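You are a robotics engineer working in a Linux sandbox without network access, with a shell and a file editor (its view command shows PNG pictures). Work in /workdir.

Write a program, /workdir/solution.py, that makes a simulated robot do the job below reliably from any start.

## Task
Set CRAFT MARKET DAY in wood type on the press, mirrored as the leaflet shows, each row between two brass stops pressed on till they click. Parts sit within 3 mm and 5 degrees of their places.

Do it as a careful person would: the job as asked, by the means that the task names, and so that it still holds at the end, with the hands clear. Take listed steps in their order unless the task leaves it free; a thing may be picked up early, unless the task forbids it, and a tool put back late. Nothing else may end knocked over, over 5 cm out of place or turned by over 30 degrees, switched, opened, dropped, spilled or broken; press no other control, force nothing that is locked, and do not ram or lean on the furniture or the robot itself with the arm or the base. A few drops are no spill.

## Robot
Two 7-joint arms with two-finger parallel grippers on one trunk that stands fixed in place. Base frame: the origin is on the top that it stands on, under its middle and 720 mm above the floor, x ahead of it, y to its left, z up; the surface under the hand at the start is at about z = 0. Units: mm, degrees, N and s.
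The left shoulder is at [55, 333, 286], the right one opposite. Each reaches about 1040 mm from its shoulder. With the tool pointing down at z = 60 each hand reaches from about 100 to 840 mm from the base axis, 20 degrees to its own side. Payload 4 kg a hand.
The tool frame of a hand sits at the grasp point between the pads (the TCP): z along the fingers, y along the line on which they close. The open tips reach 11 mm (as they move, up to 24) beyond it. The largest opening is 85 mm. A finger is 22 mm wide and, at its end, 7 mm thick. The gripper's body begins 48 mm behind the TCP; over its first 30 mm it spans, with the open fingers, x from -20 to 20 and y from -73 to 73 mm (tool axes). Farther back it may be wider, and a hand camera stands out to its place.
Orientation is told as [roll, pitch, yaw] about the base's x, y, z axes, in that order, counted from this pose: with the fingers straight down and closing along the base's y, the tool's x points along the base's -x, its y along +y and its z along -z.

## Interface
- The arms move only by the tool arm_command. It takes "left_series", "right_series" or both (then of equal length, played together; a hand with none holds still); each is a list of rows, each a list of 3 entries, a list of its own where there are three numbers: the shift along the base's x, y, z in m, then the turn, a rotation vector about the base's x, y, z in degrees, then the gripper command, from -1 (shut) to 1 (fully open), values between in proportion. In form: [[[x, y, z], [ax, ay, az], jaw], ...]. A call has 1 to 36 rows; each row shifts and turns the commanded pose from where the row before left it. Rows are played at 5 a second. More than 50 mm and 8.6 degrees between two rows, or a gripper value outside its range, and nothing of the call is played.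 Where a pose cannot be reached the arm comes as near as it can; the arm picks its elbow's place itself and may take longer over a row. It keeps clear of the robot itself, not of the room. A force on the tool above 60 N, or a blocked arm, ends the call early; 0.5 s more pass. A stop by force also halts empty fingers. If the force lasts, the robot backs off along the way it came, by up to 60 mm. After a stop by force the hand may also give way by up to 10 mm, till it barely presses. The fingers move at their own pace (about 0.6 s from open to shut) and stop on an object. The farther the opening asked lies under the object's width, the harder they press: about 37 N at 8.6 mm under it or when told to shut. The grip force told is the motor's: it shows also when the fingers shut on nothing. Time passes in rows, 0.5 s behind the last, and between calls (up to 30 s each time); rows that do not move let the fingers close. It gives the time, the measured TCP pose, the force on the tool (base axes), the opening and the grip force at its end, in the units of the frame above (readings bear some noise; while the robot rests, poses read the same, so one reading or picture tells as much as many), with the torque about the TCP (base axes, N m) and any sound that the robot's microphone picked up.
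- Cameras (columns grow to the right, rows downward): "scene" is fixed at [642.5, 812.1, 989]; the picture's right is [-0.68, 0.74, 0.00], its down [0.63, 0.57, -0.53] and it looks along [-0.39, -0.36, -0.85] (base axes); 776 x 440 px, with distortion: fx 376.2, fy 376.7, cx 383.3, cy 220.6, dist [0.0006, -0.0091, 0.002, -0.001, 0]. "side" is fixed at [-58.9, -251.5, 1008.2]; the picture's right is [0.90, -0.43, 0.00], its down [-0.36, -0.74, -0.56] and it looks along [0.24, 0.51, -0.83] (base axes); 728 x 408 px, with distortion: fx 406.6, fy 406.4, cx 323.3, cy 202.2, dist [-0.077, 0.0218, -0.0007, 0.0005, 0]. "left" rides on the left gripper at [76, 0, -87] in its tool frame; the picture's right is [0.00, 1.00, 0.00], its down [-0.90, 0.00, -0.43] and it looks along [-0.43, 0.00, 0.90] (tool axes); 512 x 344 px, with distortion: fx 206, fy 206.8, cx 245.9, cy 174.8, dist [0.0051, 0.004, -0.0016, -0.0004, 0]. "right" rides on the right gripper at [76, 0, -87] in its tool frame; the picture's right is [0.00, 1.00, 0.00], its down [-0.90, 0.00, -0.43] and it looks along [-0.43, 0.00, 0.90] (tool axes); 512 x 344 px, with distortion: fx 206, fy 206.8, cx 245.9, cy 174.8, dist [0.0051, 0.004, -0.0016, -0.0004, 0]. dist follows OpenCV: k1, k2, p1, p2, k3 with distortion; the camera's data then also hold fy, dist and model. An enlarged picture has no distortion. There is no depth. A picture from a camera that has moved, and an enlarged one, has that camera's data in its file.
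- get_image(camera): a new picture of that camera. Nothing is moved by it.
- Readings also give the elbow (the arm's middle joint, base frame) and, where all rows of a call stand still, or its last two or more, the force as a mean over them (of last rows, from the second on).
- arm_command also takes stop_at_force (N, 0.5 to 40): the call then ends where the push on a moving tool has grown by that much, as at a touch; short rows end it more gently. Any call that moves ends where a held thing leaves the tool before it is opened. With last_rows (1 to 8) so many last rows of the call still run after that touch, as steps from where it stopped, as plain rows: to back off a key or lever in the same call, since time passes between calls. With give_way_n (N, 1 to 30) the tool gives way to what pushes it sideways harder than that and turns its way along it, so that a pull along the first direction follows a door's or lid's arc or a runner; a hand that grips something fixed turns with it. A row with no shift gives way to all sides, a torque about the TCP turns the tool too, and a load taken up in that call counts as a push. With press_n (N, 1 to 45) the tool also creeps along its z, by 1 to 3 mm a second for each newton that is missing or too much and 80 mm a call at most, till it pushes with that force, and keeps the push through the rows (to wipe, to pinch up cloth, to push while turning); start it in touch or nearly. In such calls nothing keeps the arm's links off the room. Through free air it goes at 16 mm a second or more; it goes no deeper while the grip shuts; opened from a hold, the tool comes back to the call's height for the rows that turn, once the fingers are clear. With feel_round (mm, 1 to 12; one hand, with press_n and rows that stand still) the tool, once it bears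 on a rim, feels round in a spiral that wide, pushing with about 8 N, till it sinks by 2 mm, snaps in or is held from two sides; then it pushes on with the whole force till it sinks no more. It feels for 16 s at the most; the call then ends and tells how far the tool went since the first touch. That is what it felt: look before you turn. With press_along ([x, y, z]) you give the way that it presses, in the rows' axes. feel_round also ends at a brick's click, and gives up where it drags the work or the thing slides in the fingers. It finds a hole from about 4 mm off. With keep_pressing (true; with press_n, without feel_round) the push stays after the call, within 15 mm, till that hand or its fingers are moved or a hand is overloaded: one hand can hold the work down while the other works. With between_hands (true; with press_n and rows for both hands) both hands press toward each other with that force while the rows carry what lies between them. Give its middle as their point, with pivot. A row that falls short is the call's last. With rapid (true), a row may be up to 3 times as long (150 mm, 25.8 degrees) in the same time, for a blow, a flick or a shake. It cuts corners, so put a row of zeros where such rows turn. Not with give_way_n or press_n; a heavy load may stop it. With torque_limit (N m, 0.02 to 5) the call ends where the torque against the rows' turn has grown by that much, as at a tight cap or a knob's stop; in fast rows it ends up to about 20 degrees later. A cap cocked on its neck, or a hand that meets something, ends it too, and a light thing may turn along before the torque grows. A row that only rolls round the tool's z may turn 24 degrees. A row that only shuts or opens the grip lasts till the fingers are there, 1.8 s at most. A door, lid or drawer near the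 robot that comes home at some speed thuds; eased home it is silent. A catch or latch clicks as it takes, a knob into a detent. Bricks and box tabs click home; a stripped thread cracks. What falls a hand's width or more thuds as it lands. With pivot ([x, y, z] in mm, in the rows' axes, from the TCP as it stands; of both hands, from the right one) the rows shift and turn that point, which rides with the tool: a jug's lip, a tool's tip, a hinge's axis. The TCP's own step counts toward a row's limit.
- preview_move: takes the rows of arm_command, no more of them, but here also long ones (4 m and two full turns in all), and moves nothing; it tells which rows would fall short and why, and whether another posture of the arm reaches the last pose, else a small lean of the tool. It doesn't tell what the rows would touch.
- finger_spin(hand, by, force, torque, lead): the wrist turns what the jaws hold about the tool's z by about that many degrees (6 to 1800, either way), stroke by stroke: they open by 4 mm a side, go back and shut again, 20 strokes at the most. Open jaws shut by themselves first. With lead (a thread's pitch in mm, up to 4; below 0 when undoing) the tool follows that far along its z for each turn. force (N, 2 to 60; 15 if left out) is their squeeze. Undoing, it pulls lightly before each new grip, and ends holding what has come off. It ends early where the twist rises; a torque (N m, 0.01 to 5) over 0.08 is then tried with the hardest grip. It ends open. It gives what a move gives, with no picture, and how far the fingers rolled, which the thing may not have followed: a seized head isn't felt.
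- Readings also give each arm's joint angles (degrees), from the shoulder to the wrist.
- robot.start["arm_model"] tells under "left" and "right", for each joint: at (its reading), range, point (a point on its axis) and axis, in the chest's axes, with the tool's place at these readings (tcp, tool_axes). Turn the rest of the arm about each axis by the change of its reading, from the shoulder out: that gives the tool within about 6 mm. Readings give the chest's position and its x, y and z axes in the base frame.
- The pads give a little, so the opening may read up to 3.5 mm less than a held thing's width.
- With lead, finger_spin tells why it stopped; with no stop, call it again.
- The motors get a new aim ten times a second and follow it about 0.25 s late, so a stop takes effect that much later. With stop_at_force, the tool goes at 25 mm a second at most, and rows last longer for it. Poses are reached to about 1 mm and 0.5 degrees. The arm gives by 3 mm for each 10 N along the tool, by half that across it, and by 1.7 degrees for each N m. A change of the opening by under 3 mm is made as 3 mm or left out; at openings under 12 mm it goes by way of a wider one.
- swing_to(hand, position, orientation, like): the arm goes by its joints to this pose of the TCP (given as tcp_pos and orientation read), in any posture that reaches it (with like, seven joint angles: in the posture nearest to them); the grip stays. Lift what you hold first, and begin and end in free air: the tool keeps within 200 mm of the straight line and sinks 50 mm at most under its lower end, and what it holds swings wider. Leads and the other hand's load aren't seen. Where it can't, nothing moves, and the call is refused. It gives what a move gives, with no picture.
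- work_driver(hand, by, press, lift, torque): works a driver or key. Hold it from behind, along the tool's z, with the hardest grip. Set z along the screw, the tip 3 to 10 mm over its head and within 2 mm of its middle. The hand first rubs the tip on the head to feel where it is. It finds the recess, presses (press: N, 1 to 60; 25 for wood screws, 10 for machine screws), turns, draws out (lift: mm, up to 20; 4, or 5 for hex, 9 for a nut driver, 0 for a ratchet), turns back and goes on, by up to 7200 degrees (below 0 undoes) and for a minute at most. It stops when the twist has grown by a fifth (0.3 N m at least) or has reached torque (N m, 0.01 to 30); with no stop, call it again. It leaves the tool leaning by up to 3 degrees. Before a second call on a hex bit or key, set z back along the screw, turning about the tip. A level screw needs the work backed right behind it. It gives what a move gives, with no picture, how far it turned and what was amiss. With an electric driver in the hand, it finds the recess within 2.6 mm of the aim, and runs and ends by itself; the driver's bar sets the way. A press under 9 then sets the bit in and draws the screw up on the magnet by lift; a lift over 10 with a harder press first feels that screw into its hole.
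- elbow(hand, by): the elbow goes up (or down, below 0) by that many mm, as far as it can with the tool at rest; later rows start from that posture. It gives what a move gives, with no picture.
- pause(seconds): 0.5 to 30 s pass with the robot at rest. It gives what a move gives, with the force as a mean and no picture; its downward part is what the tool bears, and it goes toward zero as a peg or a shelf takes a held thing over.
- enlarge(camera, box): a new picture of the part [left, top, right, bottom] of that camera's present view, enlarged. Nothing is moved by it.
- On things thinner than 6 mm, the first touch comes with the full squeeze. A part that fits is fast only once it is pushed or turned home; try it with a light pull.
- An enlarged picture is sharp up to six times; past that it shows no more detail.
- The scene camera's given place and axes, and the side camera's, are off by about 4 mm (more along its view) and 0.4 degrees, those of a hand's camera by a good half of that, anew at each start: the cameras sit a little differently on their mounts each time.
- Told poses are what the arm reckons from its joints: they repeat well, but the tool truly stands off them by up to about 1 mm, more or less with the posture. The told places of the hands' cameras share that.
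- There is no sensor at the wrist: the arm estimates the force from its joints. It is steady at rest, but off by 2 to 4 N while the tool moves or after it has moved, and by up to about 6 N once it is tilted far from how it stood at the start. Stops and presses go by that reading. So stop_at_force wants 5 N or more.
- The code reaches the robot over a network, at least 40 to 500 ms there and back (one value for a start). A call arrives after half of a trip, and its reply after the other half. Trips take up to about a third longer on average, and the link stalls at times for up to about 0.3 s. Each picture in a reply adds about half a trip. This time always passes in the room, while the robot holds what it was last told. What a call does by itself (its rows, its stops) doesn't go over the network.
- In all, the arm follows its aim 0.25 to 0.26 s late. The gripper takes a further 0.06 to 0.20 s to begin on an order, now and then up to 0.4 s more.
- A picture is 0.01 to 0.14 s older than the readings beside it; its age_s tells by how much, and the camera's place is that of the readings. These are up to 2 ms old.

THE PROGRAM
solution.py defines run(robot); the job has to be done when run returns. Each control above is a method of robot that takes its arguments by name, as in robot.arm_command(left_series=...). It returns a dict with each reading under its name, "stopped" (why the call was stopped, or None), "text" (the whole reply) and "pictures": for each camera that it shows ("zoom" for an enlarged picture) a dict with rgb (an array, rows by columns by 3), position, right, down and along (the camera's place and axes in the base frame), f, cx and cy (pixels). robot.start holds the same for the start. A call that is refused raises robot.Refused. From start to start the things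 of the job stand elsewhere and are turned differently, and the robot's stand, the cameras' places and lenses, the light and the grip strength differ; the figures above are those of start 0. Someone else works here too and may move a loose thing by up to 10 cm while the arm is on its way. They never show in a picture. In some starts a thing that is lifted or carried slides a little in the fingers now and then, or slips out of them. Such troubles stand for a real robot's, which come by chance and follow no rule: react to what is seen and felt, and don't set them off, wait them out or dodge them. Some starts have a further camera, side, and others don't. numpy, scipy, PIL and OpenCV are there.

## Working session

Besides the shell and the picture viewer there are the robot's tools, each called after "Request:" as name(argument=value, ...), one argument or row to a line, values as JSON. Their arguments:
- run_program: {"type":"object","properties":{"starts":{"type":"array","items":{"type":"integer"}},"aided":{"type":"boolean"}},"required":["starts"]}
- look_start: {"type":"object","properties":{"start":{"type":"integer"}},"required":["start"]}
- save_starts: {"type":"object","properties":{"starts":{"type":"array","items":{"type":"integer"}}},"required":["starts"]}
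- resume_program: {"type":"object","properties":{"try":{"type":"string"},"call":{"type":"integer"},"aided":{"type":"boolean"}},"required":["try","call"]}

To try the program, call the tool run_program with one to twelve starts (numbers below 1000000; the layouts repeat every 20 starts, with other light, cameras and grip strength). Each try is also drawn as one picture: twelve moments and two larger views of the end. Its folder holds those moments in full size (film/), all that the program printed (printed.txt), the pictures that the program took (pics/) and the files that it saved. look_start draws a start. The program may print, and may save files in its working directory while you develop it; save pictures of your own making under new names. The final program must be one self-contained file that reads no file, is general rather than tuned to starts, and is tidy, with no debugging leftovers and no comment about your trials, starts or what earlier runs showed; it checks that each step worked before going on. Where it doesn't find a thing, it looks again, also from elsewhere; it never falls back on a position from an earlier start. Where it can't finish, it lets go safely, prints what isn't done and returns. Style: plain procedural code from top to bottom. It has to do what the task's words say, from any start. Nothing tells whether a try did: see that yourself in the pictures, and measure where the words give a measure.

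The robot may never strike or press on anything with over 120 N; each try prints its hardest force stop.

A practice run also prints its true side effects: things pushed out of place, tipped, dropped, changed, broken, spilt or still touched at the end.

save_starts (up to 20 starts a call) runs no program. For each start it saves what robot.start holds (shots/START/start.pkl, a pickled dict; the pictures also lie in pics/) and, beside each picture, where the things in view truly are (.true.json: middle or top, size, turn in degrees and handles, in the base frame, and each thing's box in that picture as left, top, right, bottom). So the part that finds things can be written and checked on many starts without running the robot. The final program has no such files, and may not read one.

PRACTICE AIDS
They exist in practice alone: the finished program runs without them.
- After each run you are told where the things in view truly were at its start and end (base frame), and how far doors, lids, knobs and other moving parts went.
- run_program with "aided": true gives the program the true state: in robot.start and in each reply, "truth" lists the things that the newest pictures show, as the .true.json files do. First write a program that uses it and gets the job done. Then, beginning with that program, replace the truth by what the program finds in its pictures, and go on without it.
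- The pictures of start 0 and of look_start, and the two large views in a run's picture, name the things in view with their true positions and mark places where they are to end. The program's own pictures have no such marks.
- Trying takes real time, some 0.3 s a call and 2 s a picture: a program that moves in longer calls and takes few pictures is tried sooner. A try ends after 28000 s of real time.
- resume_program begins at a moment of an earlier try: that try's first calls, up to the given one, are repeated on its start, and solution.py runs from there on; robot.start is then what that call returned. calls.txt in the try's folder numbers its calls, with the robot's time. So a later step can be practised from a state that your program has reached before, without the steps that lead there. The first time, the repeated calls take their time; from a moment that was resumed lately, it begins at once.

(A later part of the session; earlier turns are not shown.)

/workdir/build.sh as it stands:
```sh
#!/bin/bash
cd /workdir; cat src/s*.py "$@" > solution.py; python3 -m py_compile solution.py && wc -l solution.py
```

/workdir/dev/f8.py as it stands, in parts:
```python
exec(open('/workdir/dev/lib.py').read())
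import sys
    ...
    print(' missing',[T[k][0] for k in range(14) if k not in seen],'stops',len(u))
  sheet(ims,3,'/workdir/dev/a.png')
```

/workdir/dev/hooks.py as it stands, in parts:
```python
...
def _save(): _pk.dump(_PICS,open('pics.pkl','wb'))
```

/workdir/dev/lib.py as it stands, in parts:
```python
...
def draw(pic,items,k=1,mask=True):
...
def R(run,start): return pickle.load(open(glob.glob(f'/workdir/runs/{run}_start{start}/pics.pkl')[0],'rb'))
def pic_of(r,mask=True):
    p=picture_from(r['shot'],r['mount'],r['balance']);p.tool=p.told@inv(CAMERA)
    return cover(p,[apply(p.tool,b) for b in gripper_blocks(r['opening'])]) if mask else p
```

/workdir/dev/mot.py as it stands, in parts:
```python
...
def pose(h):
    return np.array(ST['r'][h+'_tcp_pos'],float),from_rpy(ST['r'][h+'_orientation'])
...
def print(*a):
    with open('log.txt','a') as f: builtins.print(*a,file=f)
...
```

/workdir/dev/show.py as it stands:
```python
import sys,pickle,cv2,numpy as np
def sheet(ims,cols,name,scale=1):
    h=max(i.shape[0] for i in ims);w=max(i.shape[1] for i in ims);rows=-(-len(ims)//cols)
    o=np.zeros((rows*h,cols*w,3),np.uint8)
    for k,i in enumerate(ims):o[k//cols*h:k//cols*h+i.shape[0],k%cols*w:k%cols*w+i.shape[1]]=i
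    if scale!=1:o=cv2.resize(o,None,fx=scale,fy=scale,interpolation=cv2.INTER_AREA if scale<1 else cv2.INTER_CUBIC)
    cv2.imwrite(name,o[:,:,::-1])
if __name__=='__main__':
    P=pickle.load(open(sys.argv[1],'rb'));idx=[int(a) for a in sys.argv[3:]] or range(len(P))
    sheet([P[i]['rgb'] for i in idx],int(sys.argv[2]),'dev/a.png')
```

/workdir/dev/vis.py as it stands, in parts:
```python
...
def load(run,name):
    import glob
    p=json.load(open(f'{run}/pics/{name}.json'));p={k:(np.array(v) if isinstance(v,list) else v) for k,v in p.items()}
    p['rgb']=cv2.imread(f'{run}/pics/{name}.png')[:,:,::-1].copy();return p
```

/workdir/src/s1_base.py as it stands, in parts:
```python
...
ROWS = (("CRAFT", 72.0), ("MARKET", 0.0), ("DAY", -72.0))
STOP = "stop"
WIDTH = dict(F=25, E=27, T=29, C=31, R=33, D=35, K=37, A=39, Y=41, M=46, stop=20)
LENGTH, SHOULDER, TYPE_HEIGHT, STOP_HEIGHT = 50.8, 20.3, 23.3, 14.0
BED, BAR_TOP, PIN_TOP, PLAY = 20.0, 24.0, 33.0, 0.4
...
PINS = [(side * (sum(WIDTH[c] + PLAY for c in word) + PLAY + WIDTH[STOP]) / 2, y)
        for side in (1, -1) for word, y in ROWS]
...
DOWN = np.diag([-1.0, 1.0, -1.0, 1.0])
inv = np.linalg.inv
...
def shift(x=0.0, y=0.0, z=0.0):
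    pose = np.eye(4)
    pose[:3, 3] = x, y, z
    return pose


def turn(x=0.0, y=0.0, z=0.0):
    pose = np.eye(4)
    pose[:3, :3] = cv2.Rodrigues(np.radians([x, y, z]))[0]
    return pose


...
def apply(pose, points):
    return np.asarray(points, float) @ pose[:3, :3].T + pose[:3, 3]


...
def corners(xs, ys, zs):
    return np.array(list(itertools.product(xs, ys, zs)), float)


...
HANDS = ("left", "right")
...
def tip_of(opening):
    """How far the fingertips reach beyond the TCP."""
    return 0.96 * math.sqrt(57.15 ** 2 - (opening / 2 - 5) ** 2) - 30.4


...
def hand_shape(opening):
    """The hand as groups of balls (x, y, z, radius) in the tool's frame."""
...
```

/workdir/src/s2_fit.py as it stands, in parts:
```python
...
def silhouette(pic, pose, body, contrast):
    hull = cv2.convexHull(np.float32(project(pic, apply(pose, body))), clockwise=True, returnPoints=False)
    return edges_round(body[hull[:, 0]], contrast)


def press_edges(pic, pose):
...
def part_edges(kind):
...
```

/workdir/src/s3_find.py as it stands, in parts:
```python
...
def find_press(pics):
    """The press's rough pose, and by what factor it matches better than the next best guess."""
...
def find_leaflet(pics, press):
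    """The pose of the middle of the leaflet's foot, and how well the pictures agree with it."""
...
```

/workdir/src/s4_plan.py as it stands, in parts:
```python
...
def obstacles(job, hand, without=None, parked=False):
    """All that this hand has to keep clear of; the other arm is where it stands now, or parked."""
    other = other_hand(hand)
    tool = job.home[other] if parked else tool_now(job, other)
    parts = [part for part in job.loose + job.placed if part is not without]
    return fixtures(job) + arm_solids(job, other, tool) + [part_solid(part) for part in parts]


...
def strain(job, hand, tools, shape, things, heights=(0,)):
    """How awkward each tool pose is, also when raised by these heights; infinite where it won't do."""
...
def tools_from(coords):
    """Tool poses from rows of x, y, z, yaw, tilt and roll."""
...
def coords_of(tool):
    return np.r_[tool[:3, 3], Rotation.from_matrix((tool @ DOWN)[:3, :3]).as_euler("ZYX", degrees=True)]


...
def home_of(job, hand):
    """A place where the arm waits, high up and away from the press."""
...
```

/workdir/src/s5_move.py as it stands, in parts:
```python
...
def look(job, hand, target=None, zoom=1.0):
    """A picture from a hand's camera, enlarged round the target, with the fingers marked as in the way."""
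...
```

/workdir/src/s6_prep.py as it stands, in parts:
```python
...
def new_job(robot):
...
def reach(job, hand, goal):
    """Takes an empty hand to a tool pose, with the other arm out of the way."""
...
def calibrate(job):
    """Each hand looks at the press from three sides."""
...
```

```bash
cd /workdir && cat > dev/v1.py <<'E'
exec(open('/workdir/dev/lib.py').read())
run,s=sys.argv[1],sys.argv[2];P=R(run,s)
idx=eval(sys.argv[3]) if len(sys.argv)>3 else range(len(P))
ims=[]
for i in idx:
    r=P[i];pic=pic_of(r)
    items=[(r['press'],press_edges(pic,r['press']),(0,255,0))] if len(sys.argv)>5 else []
    items+=[(pose,part_edges(k)(pic,pose),(0,0,255)) for k,pose in r['loose']]+[(pose,e,(255,0,0)) for pose,e in r['fits']]
    im=draw(pic,items,mask=False);cv2.putText(im,str(i),(5,20),0,.7,(255,255,0),2);ims.append(im)
sheet(ims,int(sys.argv[4]) if len(sys.argv)>4 else 3,'/workdir/dev/a.png')
E
python3 dev/v1.py 013 16 "range(6,15)"; grep -v "elbow" runs/013_start16/log.txt | cut -c1-260 | tail -50
```

```text
[  92.2   54 p9]  travel left [ 656.   73.  231. -120.   20.    0.] True [39.1, 52.7, 20.5, 42.0, 3.6, 86.2, -86.9]
[  92.2   55 p10] scan [-340. -120.   20.] True ['R', 'K'] 18 []
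[  96.5   56 p10]  travel left [ 433.  545.  310. -150.    0.    0.] True [-15.7, 17.2, 19.9, 86.0, -6.0, 77.8, 6.2]
[ 101.5   59 p10]  travel right [623. -59. 231. 180.  20.   0.] True [42.5, 35.1, 21.3, 76.7, -4.2, 52.2, -24.7]
[ 101.5   60 p11] scan [-340.   70.   20.] True ['R'] 19 []
[ 101.5   61 p11]  travel right [ -83. -100.  216.  180.   30.    0.] False [42.5, 35.1, 21.3, 76.7, -4.2, 52.2, -24.7]
[ 108.8   64 p11]  travel right [ 490. -330.  310.  180.    0.    0.] True [15.5, 17.3, 21.4, 86.3, -6.4, 77.5, 6.4]
[ 108.8   65 p11]  travel right [ -83. -100.  216.  180.   30.    0.] False [15.5, 17.3, 21.4, 86.3, -6.4, 77.5, 6.4]
[ 108.8   66 p11]  travel right [-111. -135.  195. -165.   40.    0.] False [15.5, 17.3, 21.4, 86.3, -6.4, 77.5, 6.4]
[ 108.8   67 p11]  travel right [-111. -135.  195. -165.   40.    0.] False [15.5, 17.3, 21.4, 86.3, -6.4, 77.5, 6.4]
[ 108.8   67 p11]  travel right [-144. -100.  169.  180.   50.    0.] False [15.5, 17.3, 21.4, 86.3, -6.4, 77.5, 6.4]
[ 108.8   68 p11]  travel right [-144. -100.  169.  180.   50.    0.] False [15.5, 17.3, 21.4, 86.3, -6.4, 77.5, 6.4]
[ 117.8   72 p11]  travel left [  -1. -121.  240. -135.   10.    0.] True [95.3, 29.4, -9.9, 81.2, 10.4, 78.6, -152.3]
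[ 117.8   73 p12] scan [330. 110.  20.] True ['R'] 19 [[532.0, 198.0], [402.0, 356.0]]
[ 123.5   75 p12]  travel left [ 433.  545.  310. -150.    0.    0.] True [-18.4, 17.3, 16.4, 85.9, -5.0, 77.7, 5.4]
[ 123.5   76 p12]  travel right [-182. -153.  180.   90.   10.   -0.] False [15.5, 17.3, 21.4, 86.3, -6.4, 77.5, 6.4]
[ 123.5   76 p12]  travel right [-182. -153.  180.   90.   10.   -0.] False [15.5, 17.3, 21.4, 86.3, -6.4, 77.5, 6.4]
[ 123.5   77 p12]  travel right [-198. -128.  171.  105.   20.    0.] False [15.5, 17.3, 21.4, 86.3, -6.4, 77.5, 6.4]
[ 123.5   78 p12]  travel right [-198. -128.  171.  105.   20.    0.] False [15.5, 17.3, 21.4, 86.3, -6.4, 77.5, 6.4]
[ 123.5   79 p12]  travel right [-199. -158.  180.  120.   10.    0.] False [15.5, 17.3, 21.4, 86.3, -6.4, 77.5, 6.4]
[ 123.5   79 p12]  travel right [-199. -158.  180.  120.   10.    0.] False [15.5, 17.3, 21.4, 86.3, -6.4, 77.5, 6.4]
[ 123.5   80 p12]  travel left [-236. -157.  171.  150.   20.    0.] False [-18.4, 17.3, 16.4, 85.9, -5.0, 77.7, 5.4]
[ 123.5   81 p12]  travel left [-236. -157.  171.  150.   20.    0.] False [-18.4, 17.3, 16.4, 85.9, -5.0, 77.7, 5.4]
[ 123.5   81 p12]  travel left [-266. -166.  158.  165.   30.    0.] False [-18.4, 17.3, 16.4, 85.9, -5.0, 77.7, 5.4]
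[ 123.5   82 p12]  travel left [-266. -166.  158.  165.   30.    0.] False [-18.4, 17.3, 16.4, 85.9, -5.0, 77.7, 5.4]
[ 123.5   82 p12]  travel left [-258. -145.  158.  150.   30.    0.] False [-18.4, 17.3, 16.4, 85.9, -5.0, 77.7, 5.4]
[ 123.5   83 p12]  travel left [-258. -145.  158.  150.   30.    0.] False [-18.4, 17.3, 16.4, 85.9, -5.0, 77.7, 5.4]
[ 123.5   83 p12] scan [532. 198.  20.] False ['R'] 19 [[402.0, 356.0]]
[ 123.5   84 p12]  travel left [-83. 130. 216. 180.  30.   0.] False [-18.4, 17.3, 16.4, 85.9, -5.0, 77.7, 5.4]
[ 123.5   84 p12]  travel left [-83. 130. 216. 180.  30.   0.] False [-18.4, 17.3, 16.4, 85.9, -5.0, 77.7, 5.4]
[ 123.5   85 p12]  travel left [-111.   95.  195. -165.   40.    0.] False [-18.4, 17.3, 16.4, 85.9, -5.0, 77.7, 5.4]
[ 123.5   86 p12]  travel left [-111.   95.  195. -165.   40.    0.] False [-18.4, 17.3, 16.4, 85.9, -5.0, 77.7, 5.4]
[ 123.5   87 p12]  travel left [-144.  130.  169.  180.   50.    0.] False [-18.4, 17.3, 16.4, 85.9, -5.0, 77.7, 5.4]
[ 123.5   87 p12]  travel left [-144.  130.  169.  180.   50.    0.] False [-18.4, 17.3, 16.4, 85.9, -5.0, 77.7, 5.4]
[ 142.9   95 p12]  travel right [ -9. 138. 240. 165.  10.   0.] True [119.1, 29.3, 24.4, 82.9, -2.5, 73.7, -111.2]
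[ 142.9   96 p13] scan [ 330. -120.   20.] True ['R'] 19 [[402.0, 356.0]]
[ 142.9   97 p13]  travel right [ -95. -270.  158.  120.   30.    0.] False [119.1, 29.3, 24.4, 82.9, -2.5, 73.7, -111.2]
[ 156.3  102 p13]  travel right [ 490. -330.  310.  180.    0.    0.] True [23.7, 18.0, 33.0, 86.7, -10.1, 78.1, 10.0]
[ 156.3  103 p13]  travel right [ -95. -270.  158.  120.   30.    0.] False [23.7, 18.0, 33.0, 86.7, -10.1, 78.1, 10.0]
[ 156.3  104 p13]  travel right [-129. -268.  141.  135.   40.    0.] False [23.7, 18.0, 33.0, 86.7, -10.1, 78.1, 10.0]
[ 156.3  105 p13]  travel right [-129. -268.  141.  135.   40.    0.] False [23.7, 18.0, 33.0, 86.7, -10.1, 78.1, 10.0]
[ 156.3  105 p13]  travel right [-147. -291.  141.  150.   40.    0.] False [23.7, 18.0, 33.0, 86.7, -10.1, 78.1, 10.0]
[ 156.3  106 p13]  travel right [-147. -291.  141.  150.   40.    0.] False [23.7, 18.0, 33.0, 86.7, -10.1, 78.1, 10.0]
[ 156.3  107 p13]  travel left [-164. -281.  120.  150.   50.    0.] False [-18.1, 17.4, 16.4, 85.9, -4.8, 77.7, 5.1]
[ 156.3  107 p13]  travel left [-164. -281.  120.  150.   50.    0.] False [-18.1, 17.4, 16.4, 85.9, -4.8, 77.7, 5.1]
[ 156.3  107 p13] scan [402. 356.  20.] False ['R'] 19 []
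[ 166.0  112 p13]  travel left [383. 269. 231.  60.  20.   0.] True [-16.1, 16.3, -14.1, 106.6, -14.1, 69.1, 128.7]
[ 166.0  112 p14] scan [   0. -200.   20.] True ['R'] 19 []
[ 169.1  114 p14]  travel left [690. 199. 231.  90.  20.   0.] True [0.0, 49.4, -5.6, 47.7, -15.7, 82.2, 88.2]
[ 169.1  114 p15] scan [-340. -120.   20.] True ['R'] 19 []
```

View /workdir/dev/a.png

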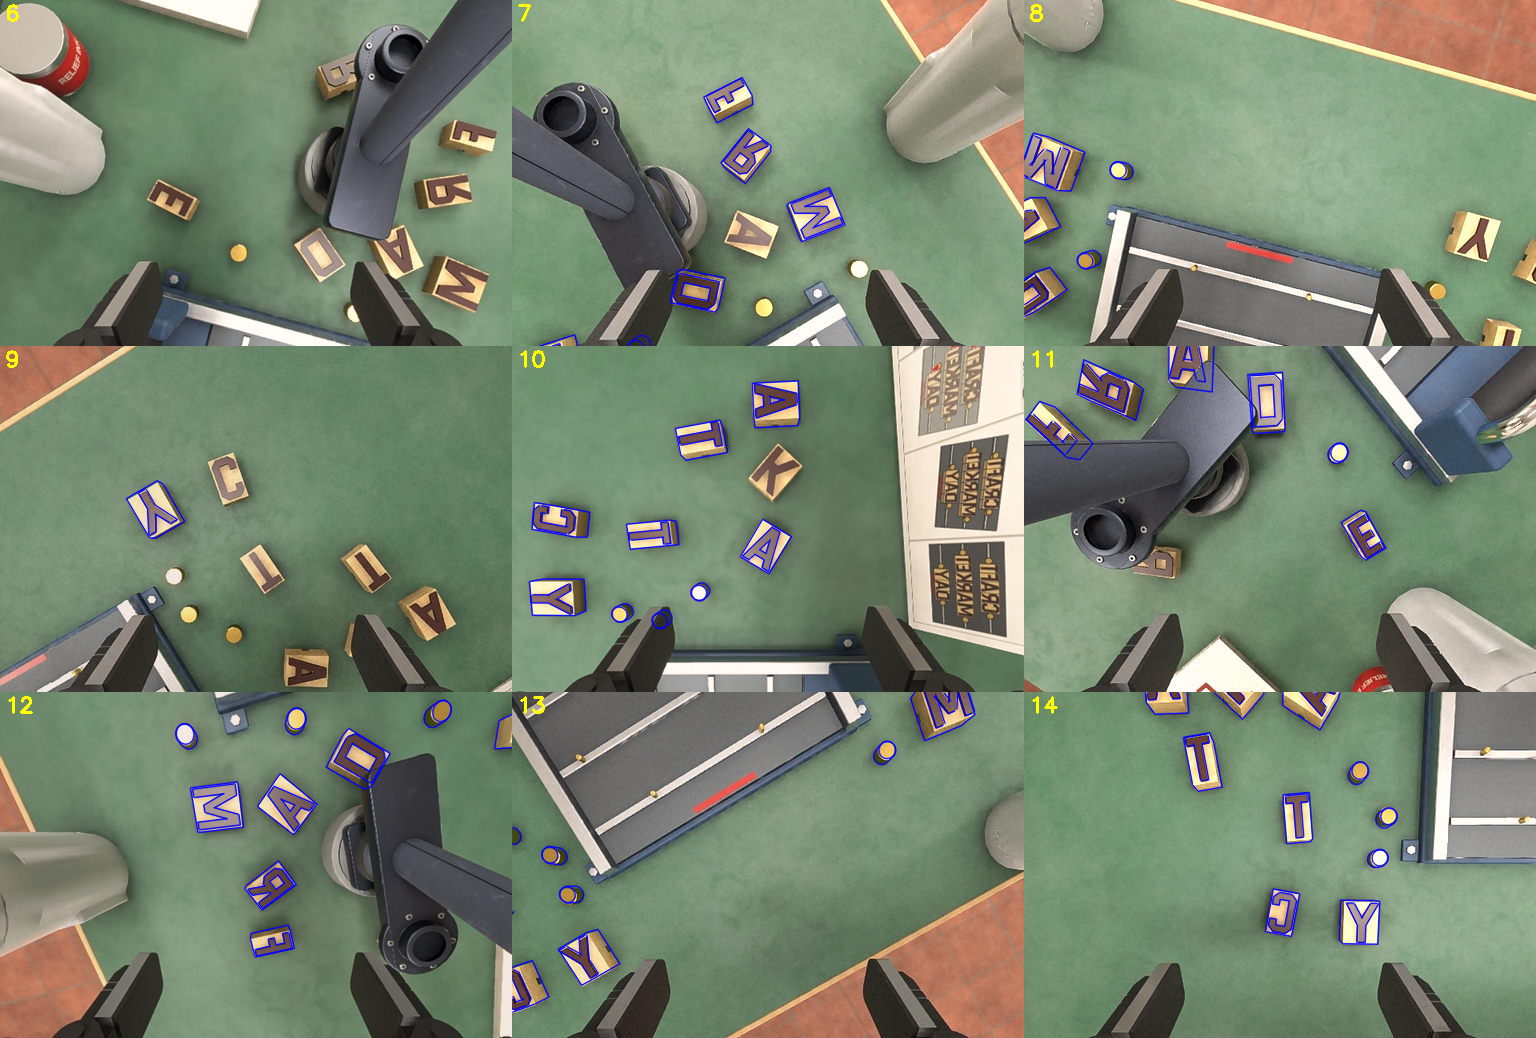

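```bash
cd /workdir && cat > src/s8_grip.py <<'E'
# ---------------------------------------------------------------- choosing a grip

CARRY_HEIGHT, JAW_ROOM = 54.0, 7.5


def span_of(kind, crosswise=False):
    return WIDTH[kind] if crosswise or kind == STOP else LENGTH


@functools.lru_cache(maxsize=None)
def grips_for(kind, crosswise=False):
    """Ways to hold a part: tool poses in its frame, and how poorly each one holds."""
    pad = corners(np.linspace(-11, 11, 12), (0,), tip_of(span_of(kind, crosswise)) - np.linspace(0, 30, 16))
    if kind == STOP:
        top, yaws, asides, floors = STOP_HEIGHT, (0,), (0,), (3, 6)
    else:
        room = span_of(kind, not crosswise) / 2 - 7
        top, yaws, floors = SHOULDER, (90, 270) if crosswise else (0, 180), (4, 9)
        asides = [aside for aside in (0, -6, 6, -12, 12) if abs(aside) <= room]
    tools, costs = [], []
    for yaw, tilt, aside, floor in itertools.product(yaws, (-20, -10, 0, 10, 20, 30, 40, 45, 50), asides, floors):
        tool = turn(y=tilt) @ DOWN
        points = apply(tool, pad)
        up = floor - points[:, 2].min()
        tools.append(turn(z=yaw) @ shift(aside - points[points[:, 2] + up <= top, 0].mean(), 0, up) @ tool)
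        costs.append(0.6 * ((tilt - 3) / 30) ** 2 + 0.6 * (aside / 8) ** 2 + 0.9 * (floor > floors[0]))
    return np.array(tools), np.array(costs)


def lookalikes(kind, pose):
    """All the poses that a part in this pose may as well be said to have."""
    return np.array([pose @ turn(z=yaw) for yaw in (range(0, 360, 15) if kind == STOP else (0,))])


def grip_strain(job, hand, poses, grips, span, things):
    """For each pose of a part and each grip: the strain of having the open hand there and above."""
    tools = (poses[:, None] @ grips).reshape(-1, 4, 4)
    lift = max(CARRY_HEIGHT - poses[0, 2, 3], 25)
    cost = strain(job, hand, tools, hand_shape(round(span + JAW_ROOM)), things, (0, lift / 2, lift))
    return cost.reshape(len(poses), len(grips))


def options_at(job, hand, kind, pose, without=None, crosswise=False):
    """For each grip: the best tool pose for a part that has this pose, and its strain."""
    grips, _ = grips_for(kind, crosswise)
    poses = lookalikes(kind, pose)
    cost = grip_strain(job, hand, poses, grips, span_of(kind, crosswise), obstacles(job, hand, without, parked=True))
    return poses[:, None] @ grips, cost


E
cat > dev/g1.py <<'E'
exec(open('/workdir/dev/lib.py').read())
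def J(run,s):
    job=Record(**pickle.load(open(f'/workdir/runs/{run}_start{s}/job.pkl','rb')));return job
def goals(job):
    out=[(STOP,job.press@shift(x,y,BAR_TOP)) for x,y in PINS[:3]]
    for (word,y),(x,_) in zip(ROWS,PINS):
        x-=10+PLAY
        for c in word: out.append((c,job.press@shift(x-WIDTH[c]/2,y,BED)));x-=WIDTH[c]+PLAY
    return out+[(STOP,job.press@shift(x,y,BAR_TOP)) for x,y in PINS[3:]]
if __name__=='__main__':
  for s in map(int,sys.argv[2:]):
    job=J(sys.argv[1],s);line='';t=time.time()
    for kind,goal in goals(job):
        best=(np.inf,);q=grips_for(kind)[1];bp=bq=np.inf
        for hand in HANDS:
            tp,cp=options_at(job,hand,kind,goal);bq=min(bq,(cp.min(0)+q).min())
            for part in job.loose:
                if part.kind!=kind: continue
                tk,ck=options_at(job,hand,kind,part.pose,part);bp=min(bp,(ck.min(0)+q).min())
                c=cp.min(0)+ck.min(0)+q;g=c.argmin()
                if c[g]<best[0] : best=(c[g],hand,part,coords_of(inv(goal)@tp[cp[:,g].argmin(),g]))
        if np.isfinite(best[0]): line+=f' {kind[0]}:{best[1][0]}{best[0]:.1f}/{best[3][4]:.0f}';part=best[2]
        else:
            line+=f' {kind[0]}:NONE({bp:.1f},{bq:.1f})';part=next((p for p in job.loose if p.kind==kind),None)
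        job.loose=[p for p in job.loose if p is not part];job.placed.append(Record(kind=kind,pose=goal))
    print(s,round(time.time()-t),line)
E
python3 dev/g1.py 013 0 1 2 3 4 5 6 7 16 18
```

```text
0 4  s:r0.3/10 s:r0.3/0 s:r0.3/10 C:NONE(0.0,inf) R:NONE(0.0,inf) A:NONE(0.0,inf) F:NONE(0.0,inf) T:NONE(0.0,inf) M:r0.3/0 A:l0.9/30 R:r0.3/10 K:l0.5/20 E:r0.8/30 T:l0.1/10 D:r0.3/0 A:l1.9/40 Y:l2.2/30 s:NONE(0.3,inf) s:NONE(0.3,inf) s:NONE(0.3,inf)
1 4  s:r0.3/10 s:r0.3/0 s:r0.3/0 C:NONE(0.0,inf) R:NONE(0.0,inf) A:NONE(0.0,inf) F:NONE(0.0,inf) T:NONE(0.0,inf) M:l0.7/-20 A:l0.9/30 R:r0.3/0 K:l1.9/40 E:r0.3/10 T:l1.5/-20 D:r0.8/20 A:l2.4/40 Y:l6.1/50 s:NONE(0.4,inf) s:NONE(0.4,inf) s:NONE(0.4,inf)
2 4  s:r0.2/10 s:r0.3/0 s:r0.3/0 C:NONE(0.0,inf) R:NONE(0.0,inf) A:NONE(0.0,inf) F:NONE(0.0,inf) T:NONE(0.0,inf) M:r1.1/-10 A:l0.8/20 R:r0.3/10 K:l0.7/-20 E:l0.5/10 T:l0.5/-10 D:r0.3/0 A:l1.9/40 Y:l1.3/30 s:NONE(0.4,inf) s:NONE(0.4,inf) s:NONE(0.4,inf)
3 4  s:r0.3/10 s:r0.3/0 s:r0.4/0 C:NONE(0.0,inf) R:NONE(0.0,inf) A:NONE(0.0,inf) F:NONE(0.0,inf) T:NONE(0.0,inf) M:r0.5/-10 A:l0.8/20 R:r0.3/10 K:l0.7/-20 E:l0.5/10 T:l0.1/10 D:r0.3/0 A:l2.0/40 Y:NONE(0.1,0.3) s:NONE(0.3,inf) s:NONE(0.3,inf) s:NONE(0.3,inf)
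4 4  s:r0.3/10 s:r0.3/0 s:r0.4/0 C:NONE(0.0,inf) R:NONE(0.0,inf) A:NONE(0.0,inf) F:NONE(0.0,inf) T:NONE(0.0,inf) M:l0.7/-20 A:l0.8/20 R:r0.3/10 K:l0.5/20 E:l0.5/10 T:l0.2/-10 D:r0.3/0 A:l1.9/40 Y:NONE(0.0,0.3) s:NONE(0.3,inf) s:NONE(0.3,inf) s:NONE(0.3,inf)
5 4  s:r0.3/10 s:r0.3/0 s:r0.3/0 C:NONE(0.0,inf) R:NONE(0.0,inf) A:NONE(0.0,inf) F:NONE(0.0,inf) T:NONE(0.0,inf) M:l0.7/-20 A:l0.9/30 R:r0.4/0 K:l1.8/40 E:r0.3/10 T:l1.3/30 D:r0.5/20 A:l2.6/40 Y:l6.5/50 s:NONE(0.3,inf) s:NONE(0.3,inf) s:NONE(4.8,inf)
6 4  s:r0.3/10 s:r0.4/10 s:l0.5/20 C:NONE(0.0,inf) R:NONE(0.0,inf) A:NONE(0.0,inf) F:NONE(0.0,inf) T:NONE(0.0,inf) M:r0.4/-10 A:l0.5/20 R:r0.9/-20 K:l0.3/10 E:r0.6/20 T:l0.0/0 D:r1.2/30 A:l0.6/10 Y:l0.5/20 s:NONE(0.3,inf) s:NONE(0.3,inf) s:NONE(0.3,inf)
7 4  s:r0.3/10 s:r0.4/0 s:r1.1/30 C:NONE(0.0,inf) R:NONE(0.0,inf) A:NONE(0.0,inf) F:NONE(0.0,inf) T:NONE(0.0,inf) M:r0.5/0 A:r1.0/-10 R:r0.3/0 K:l2.8/40 E:r0.3/10 T:l1.6/-20 D:r0.5/20 A:l4.8/40 Y:NONE(0.1,6.0) s:NONE(0.4,inf) s:NONE(0.5,inf) s:NONE(0.5,inf)
16 5  s:r0.3/10 s:l0.3/0 s:l0.3/0 C:NONE(0.0,inf) R:NONE(0.0,inf) A:NONE(0.0,inf) F:NONE(0.0,inf) T:NONE(0.0,inf) M:r0.3/0 A:r0.3/0 R:NONE(inf,0.3) K:r0.4/10 E:l0.3/10 T:l0.0/0 D:NONE(inf,0.3) A:r0.7/20 Y:l0.3/0 s:NONE(0.4,inf) s:NONE(0.4,inf) s:NONE(0.4,inf)
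18 5  s:r0.3/10 s:l0.3/0 s:r0.3/0 C:NONE(0.2,inf) R:NONE(0.4,inf) A:NONE(0.0,inf) F:NONE(inf,inf) T:NONE(0.0,inf) M:r0.3/0 A:l0.3/0 R:r1.5/30 K:l0.5/20 E:l0.4/-10 T:l0.0/0 D:l0.4/-10 A:r0.8/30 Y:l0.3/0 s:NONE(0.4,inf) s:NONE(0.4,inf) s:NONE(0.4,inf)
```

```bash
cd /workdir && cat > dev/v2.py <<'E'
exec(open('/workdir/dev/lib.py').read())
def box(xs,ys,zs):
    c=corners(xs,ys,zs);return np.array([np.r_[c[i],c[j],0] for i in range(8) for j in range(i) if (i^j) in(1,2,4)])
ims=[]
for s,i in ((0,0),(0,1),(0,3),(0,5),(6,1),(6,4),(16,0),(16,1),(16,4),(16,5),(4,4),(18,2)):
    P=R('013',s);r=P[i];r['mount']=[q for q in P if q['hand']==r['hand']][-1]['mount'];pic=pic_of(r);press=P[-1]['press']
    print(s,i,apply(inv(press),pic.pose[:3,3]))
    ims.append(draw(pic,[(press,box((-180,180),(130,210),(0,104)),(255,0,0)),(press,box((-172,172),(158,186),(0,146)),(0,255,0))],mask=False))
sheet(ims,3,'/workdir/dev/a.png')
E
python3 dev/v2.py
```

```text
0 0 [ 19.75   9.26 273.78]
0 1 [-22.22   3.88 272.48]
0 3 [ 12.46 -15.58 272.42]
0 5 [ 14.73  14.27 273.72]
6 1 [-18.44 -12.22 274.6 ]
6 4 [ 21.33   7.19 270.08]
16 0 [-23.72  -0.15 268.83]
16 1 [ -6.94 -18.03 268.44]
16 4 [  6.27 -21.27 270.97]
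16 5 [-22.32  -0.26 271.07]
4 4 [ 19.47  11.76 276.23]
18 2 [-20.11  12.64 267.69]
```

View /workdir/dev/a.png

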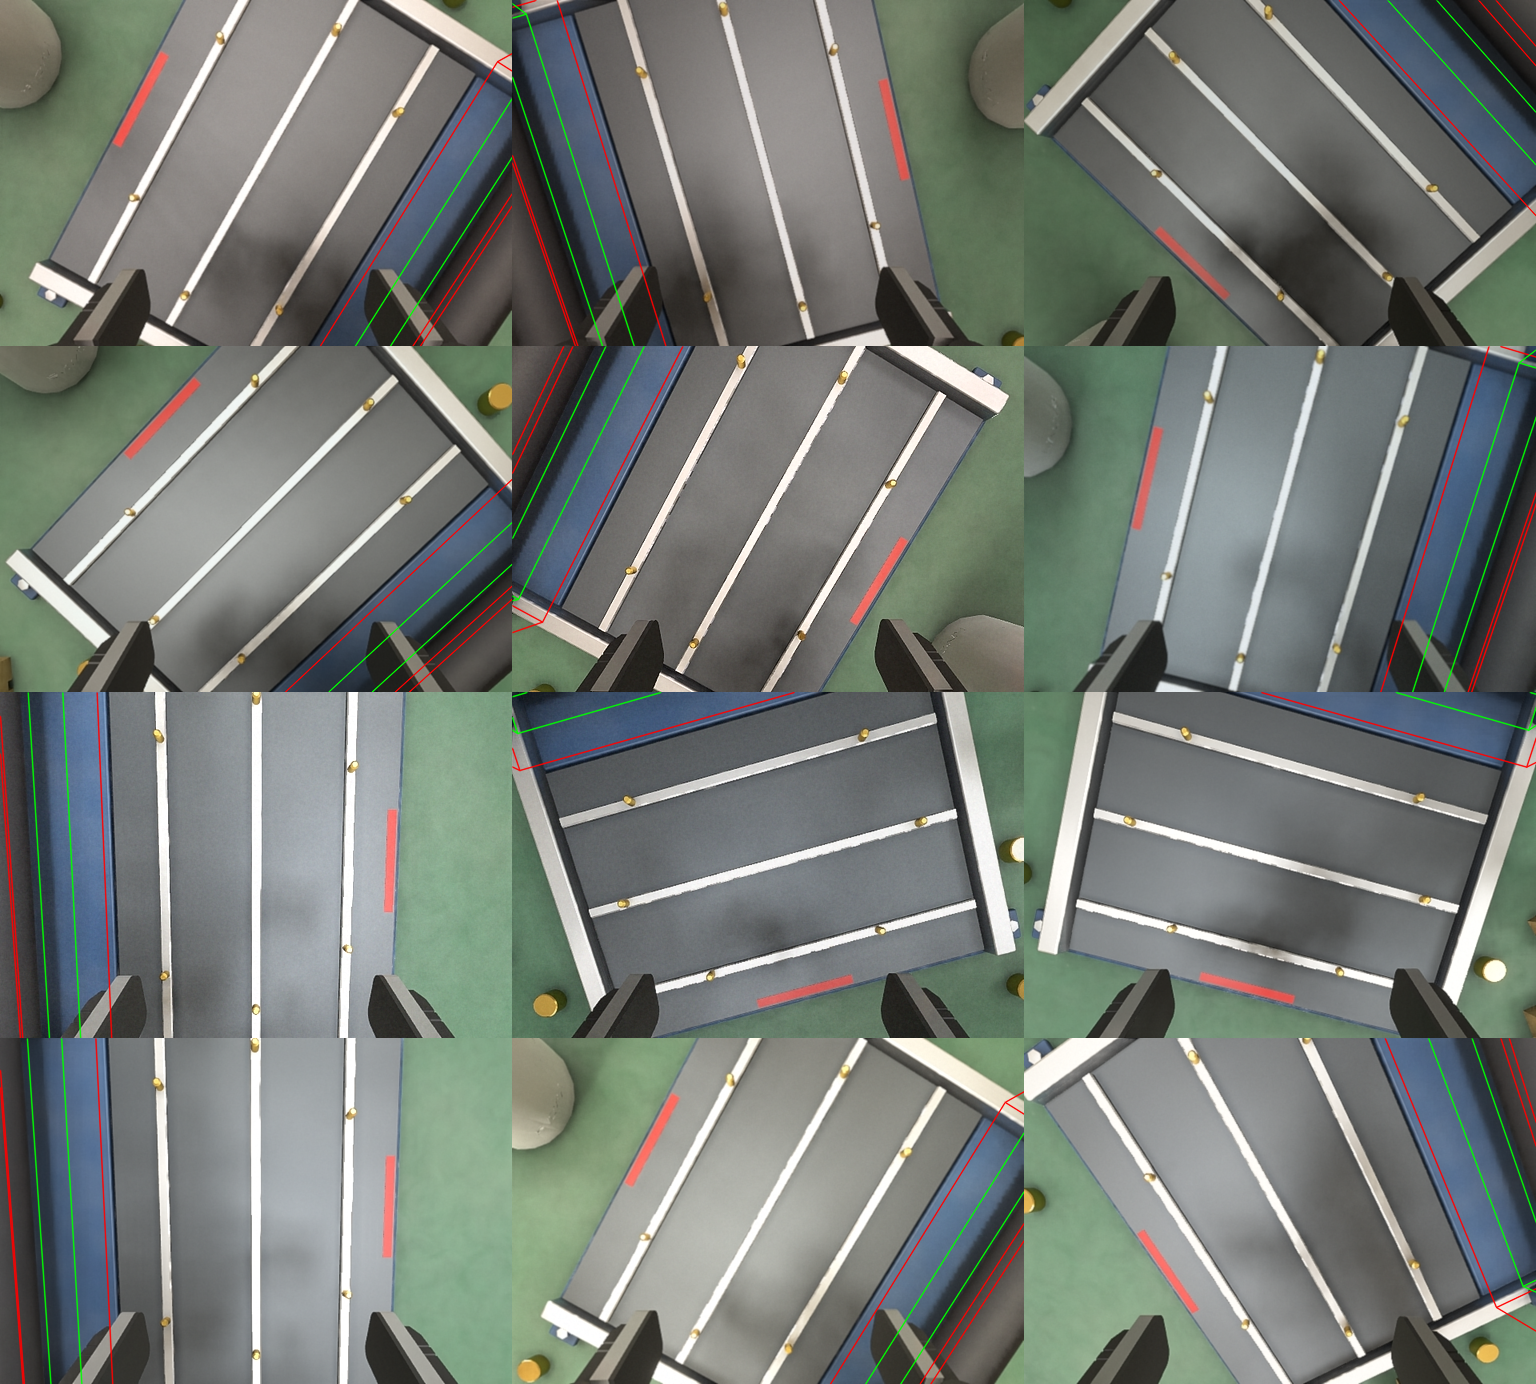

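```bash
cd /workdir && cat > dev/x3.py <<'E'
def run(robot):
    try:
        job=new_job(robot)
        job.press,r=find_press(job.views);job.leaflet,q=find_leaflet(job.views,job.press)
        for hand in HANDS: job.home[hand]=home_of(job,hand)
        calibrate(job)
        for hand,c,t in (('right',(60,60,190,0,0,0),(100,170,60)),('right',(260,170,150,180,-20,0),(160,170,60)),('right',(280,170,130,0,20,0),(160,170,60)),('right',(280,170,130,0,0,0),(160,170,60)),('right',(100,20,130,-90,0,0),(100,170,60)),('left',(-100,20,130,-90,0,0),(-100,170,60)),('left',(0,20,130,-90,0,0),(0,170,60)),('left',(0,170,240,-90,30,0),(0,170,60)),('left',(0,170,240,180,30,0),(0,170,60))):
            ok=reach(job,hand,job.press@tools_from(c)[0])
            if ok: look(job,hand,apply(job.press,t),1)
            print(c,ok)
    except Exception: print(_tb.format_exc())
    _save()
E
./build.sh dev/hooks.py dev/x3.py
```

```text
1095 solution.py
```

Request:
run_program(
  starts=[0],
)

```text
start 0: the program ran to its end; ended at 74 s after 52 calls; force stops 0; side effects: none; picture: runs/014_start0/film.png
truly, at the start (base frame, mm): wooden letter c middle [113.0, 768.0, 12.0], turned -91.0 degrees; wooden letter r middle [326.0, -112.0, 12.0], turned 138.0 degrees; wooden letter a middle [372.0, 698.0, 12.0], turned -90.0 degrees; wooden letter f middle [232.0, -120.0, 12.0], turned -146.0 degrees; wooden letter t middle [231.0, 716.0, 12.0], turned -67.0 degrees; wooden letter m middle [186.0, -16.0, 12.0], turned -87.0 degrees; wooden letter a middle [293.0, 801.0, 12.0], turned -82.0 degrees; wooden letter r middle [303.0, -41.0, 12.0], turned -77.0 degrees; wooden letter k middle [215.0, 644.0, 12.0], turned 3.0 degrees; wooden letter e middle [477.0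, 111.0, 12.0], turned -82.0 degrees; wooden letter t middle [297.0, 674.0, 12.0], turned 170.0 degrees; wooden letter d middle [225.0, 72.0, 12.0], turned -134.0 degrees; wooden letter a middle [77.0, 94.0, 12.0], turned -131.0 degrees; wooden letter y middle [124.0, 633.0, 12.0], turned 23.0 degrees; brass stop middle [141.0, 131.0, 7.0], turned -114.0 degrees; brass stop middle [281.0, 151.0, 7.0], turned -92.0 degrees
truly, at the end (base frame, mm): wooden letter c middle [113.0, 768.0, 12.0], turned -91.0 degrees; wooden letter r middle [326.0, -112.0, 12.0], turned 138.0 degrees; wooden letter a middle [372.0, 698.0, 12.0], turned -90.0 degrees; wooden letter f middle [232.0, -120.0, 12.0], turned -146.0 degrees; wooden letter t middle [231.0, 716.0, 12.0], turned -67.0 degrees; wooden letter m middle [186.0, -16.0, 12.0], turned -87.0 degrees; wooden letter a middle [293.0, 801.0, 12.0], turned -82.0 degrees; wooden letter r middle [303.0, -41.0, 12.0], turned -77.0 degrees; wooden letter k middle [215.0, 644.0, 12.0], turned 3.0 degrees; wooden letter e middle [477.0, 111.0, 12.0], turned -82.0 degrees; wooden letter t middle [297.0, 674.0, 12.0], turned 170.0 degrees; wooden letter d middle [225.0, 72.0, 12.0], turned -134.0 degrees; wooden letter a middle [77.0, 94.0, 12.0], turned -131.0 degrees; wooden letter y middle [124.0, 633.0, 12.0], turned 23.0 degrees; brass stop middle [141.0, 131.0, 7.0], turned -114.0 degrees; brass stop middle [281.0, 151.0, 7.0], turned -92.0 degrees
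(60, 60, 190, 0, 0, 0) True
(260, 170, 150, 180, -20, 0) True
(280, 170, 130, 0, 20, 0) True
(280, 170, 130, 0, 0, 0) True
(100, 20, 130, -90, 0, 0) True
(-100, 20, 130, -90, 0, 0) True
(0, 20, 130, -90, 0, 0) True
(0, 170, 240, -90, 30, 0) True
(0, 170, 240, 180, 30, 0) True
```

```bash
cd /workdir && cat > dev/v2.py <<'E'
exec(open('/workdir/dev/lib.py').read())
def box(xs,ys,zs):
    c=corners(xs,ys,zs);return np.array([np.r_[c[i],c[j],0] for i in range(8) for j in range(i) if (i^j) in(1,2,4)])
ims=[];P=R('014',0)
for r in P[6:]:
    pic=pic_of(r);press=P[-1]['press']
    print(apply(inv(press),pic.pose[:3,3]))
    ims.append(draw(pic,[(press,box((-180,180),(130,210),(0,104)),(255,0,0)),(press,box((-172,172),(158,186),(0,146)),(0,255,0))],mask=False))
sheet(ims,3,'/workdir/dev/a.png')
E
python3 dev/v2.py
```

```text
[-15.77  59.02 276.68]
[359.32 171.02 206.55]
[238.63 168.42 236.2 ]
[205.38 169.84 216.69]
[ 98.24  94.98 215.69]
[-100.96   93.92  217.67]
[ -1.55  92.95 217.76]
[ -2.28 189.97 352.95]
[ 20.87 170.42 352.46]
```

View /workdir/dev/a.png

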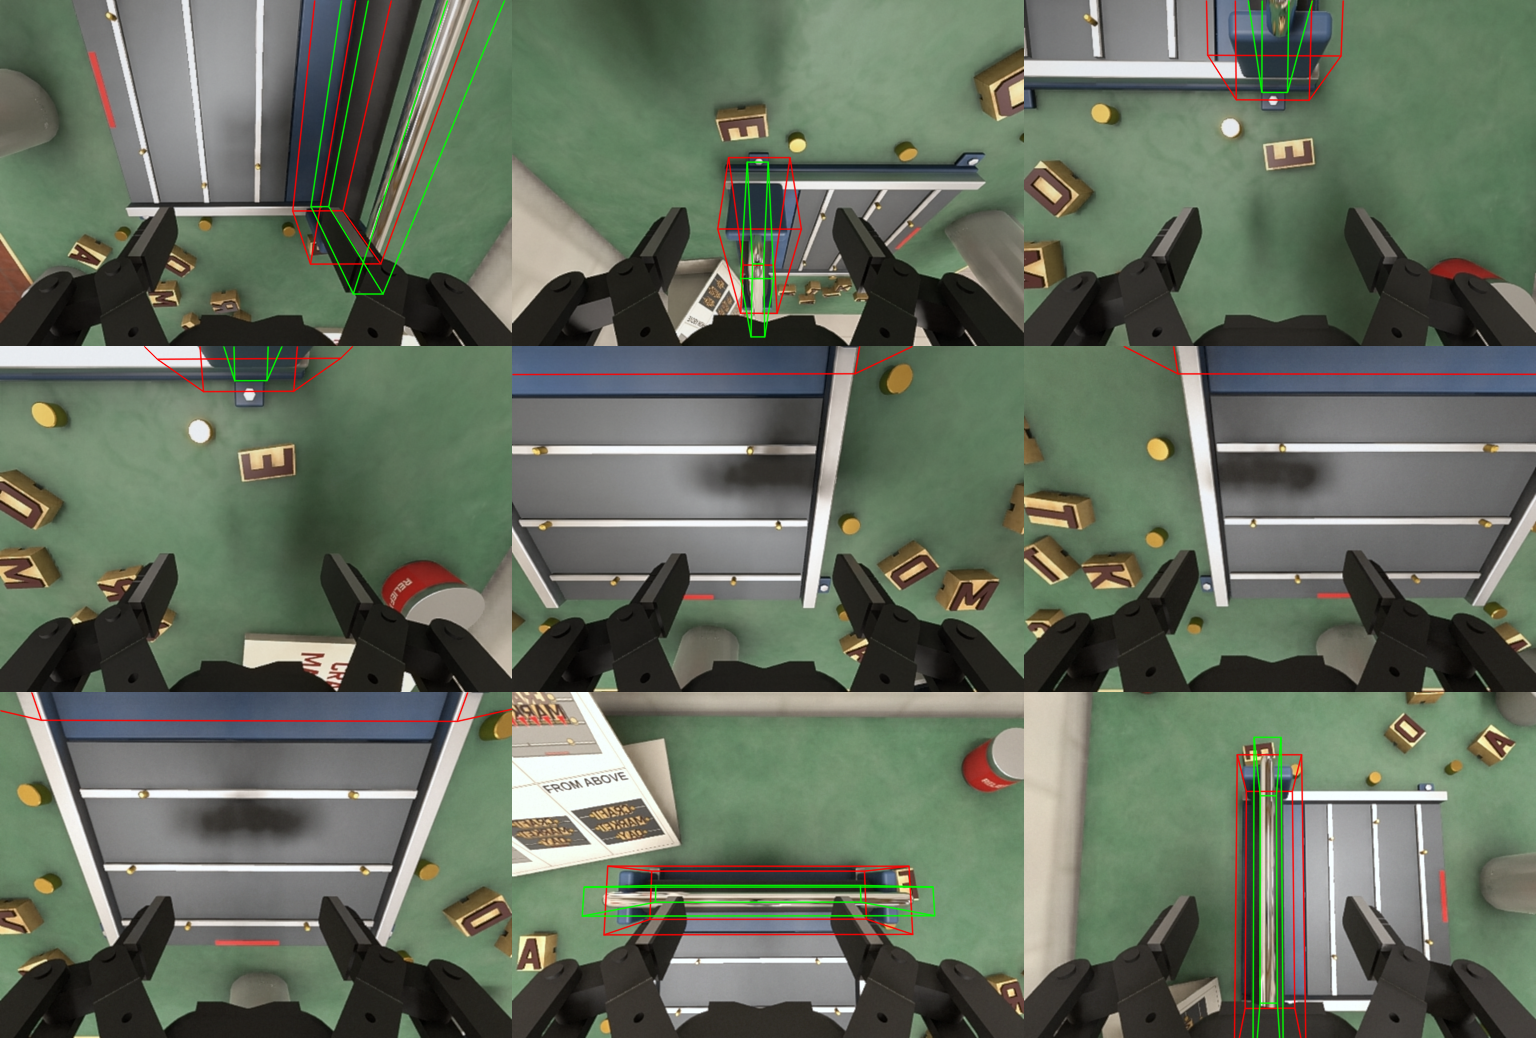

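```bash
cd /workdir && cat > dev/v2.py <<'E'
exec(open('/workdir/dev/lib.py').read())
def box(xs,ys,zs):
    c=corners(xs,ys,zs);return np.array([np.r_[c[i],c[j],0] for i in range(8) for j in range(i) if (i^j) in(1,2,4)])
def cyl(x0,x1,y,z,r,pic,press):
    b=np.array([(x,y+r*math.cos(a),z+r*math.sin(a)) for x in(x0,x1) for a in np.linspace(0,6.28,24)]);return silhouette(pic,press,b,0)
ims=[];P=R('014',0)
for i,(x0,y0,x1,y1) in ((0,(256,0,512,300)),(1,(150,100,380,344)),(2,(130,0,380,150)),(7,(60,130,440,290)),(8,(150,30,350,344))):
    r=P[6+i];pic=pic_of(r);press=P[-1]['press']
    it=[(press,box((s*149,s*167),(140,204),(31,98)),(255,0,0)) for s in(1,-1)]+[(press,cyl(-148,148,172,68,25,pic,press),(0,255,0)),(press,cyl(-166,166,172,135,8,pic,press),(0,255,255)),(press,box((170,191),(162,182),(0,6)),(255,255,0))]
    im=draw(pic,it,k=3,mask=False)[3*y0:3*y1,3*x0:3*x1];c=np.zeros((900,760,3),np.uint8);f=min(1,760/im.shape[1],900/im.shape[0]);im=cv2.resize(im,None,fx=f,fy=f);c[:im.shape[0],:im.shape[1]]=im[:900,:760];ims.append(c)
a=np.hstack(ims[:2]);b=np.hstack([np.vstack([ims[2][:500],ims[3][:400]]),ims[4]])
cv2.imwrite('/workdir/dev/a.png',np.vstack([a,b])[...,::-1])
E
python3 dev/v2.py
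```

```text
(no output)
```

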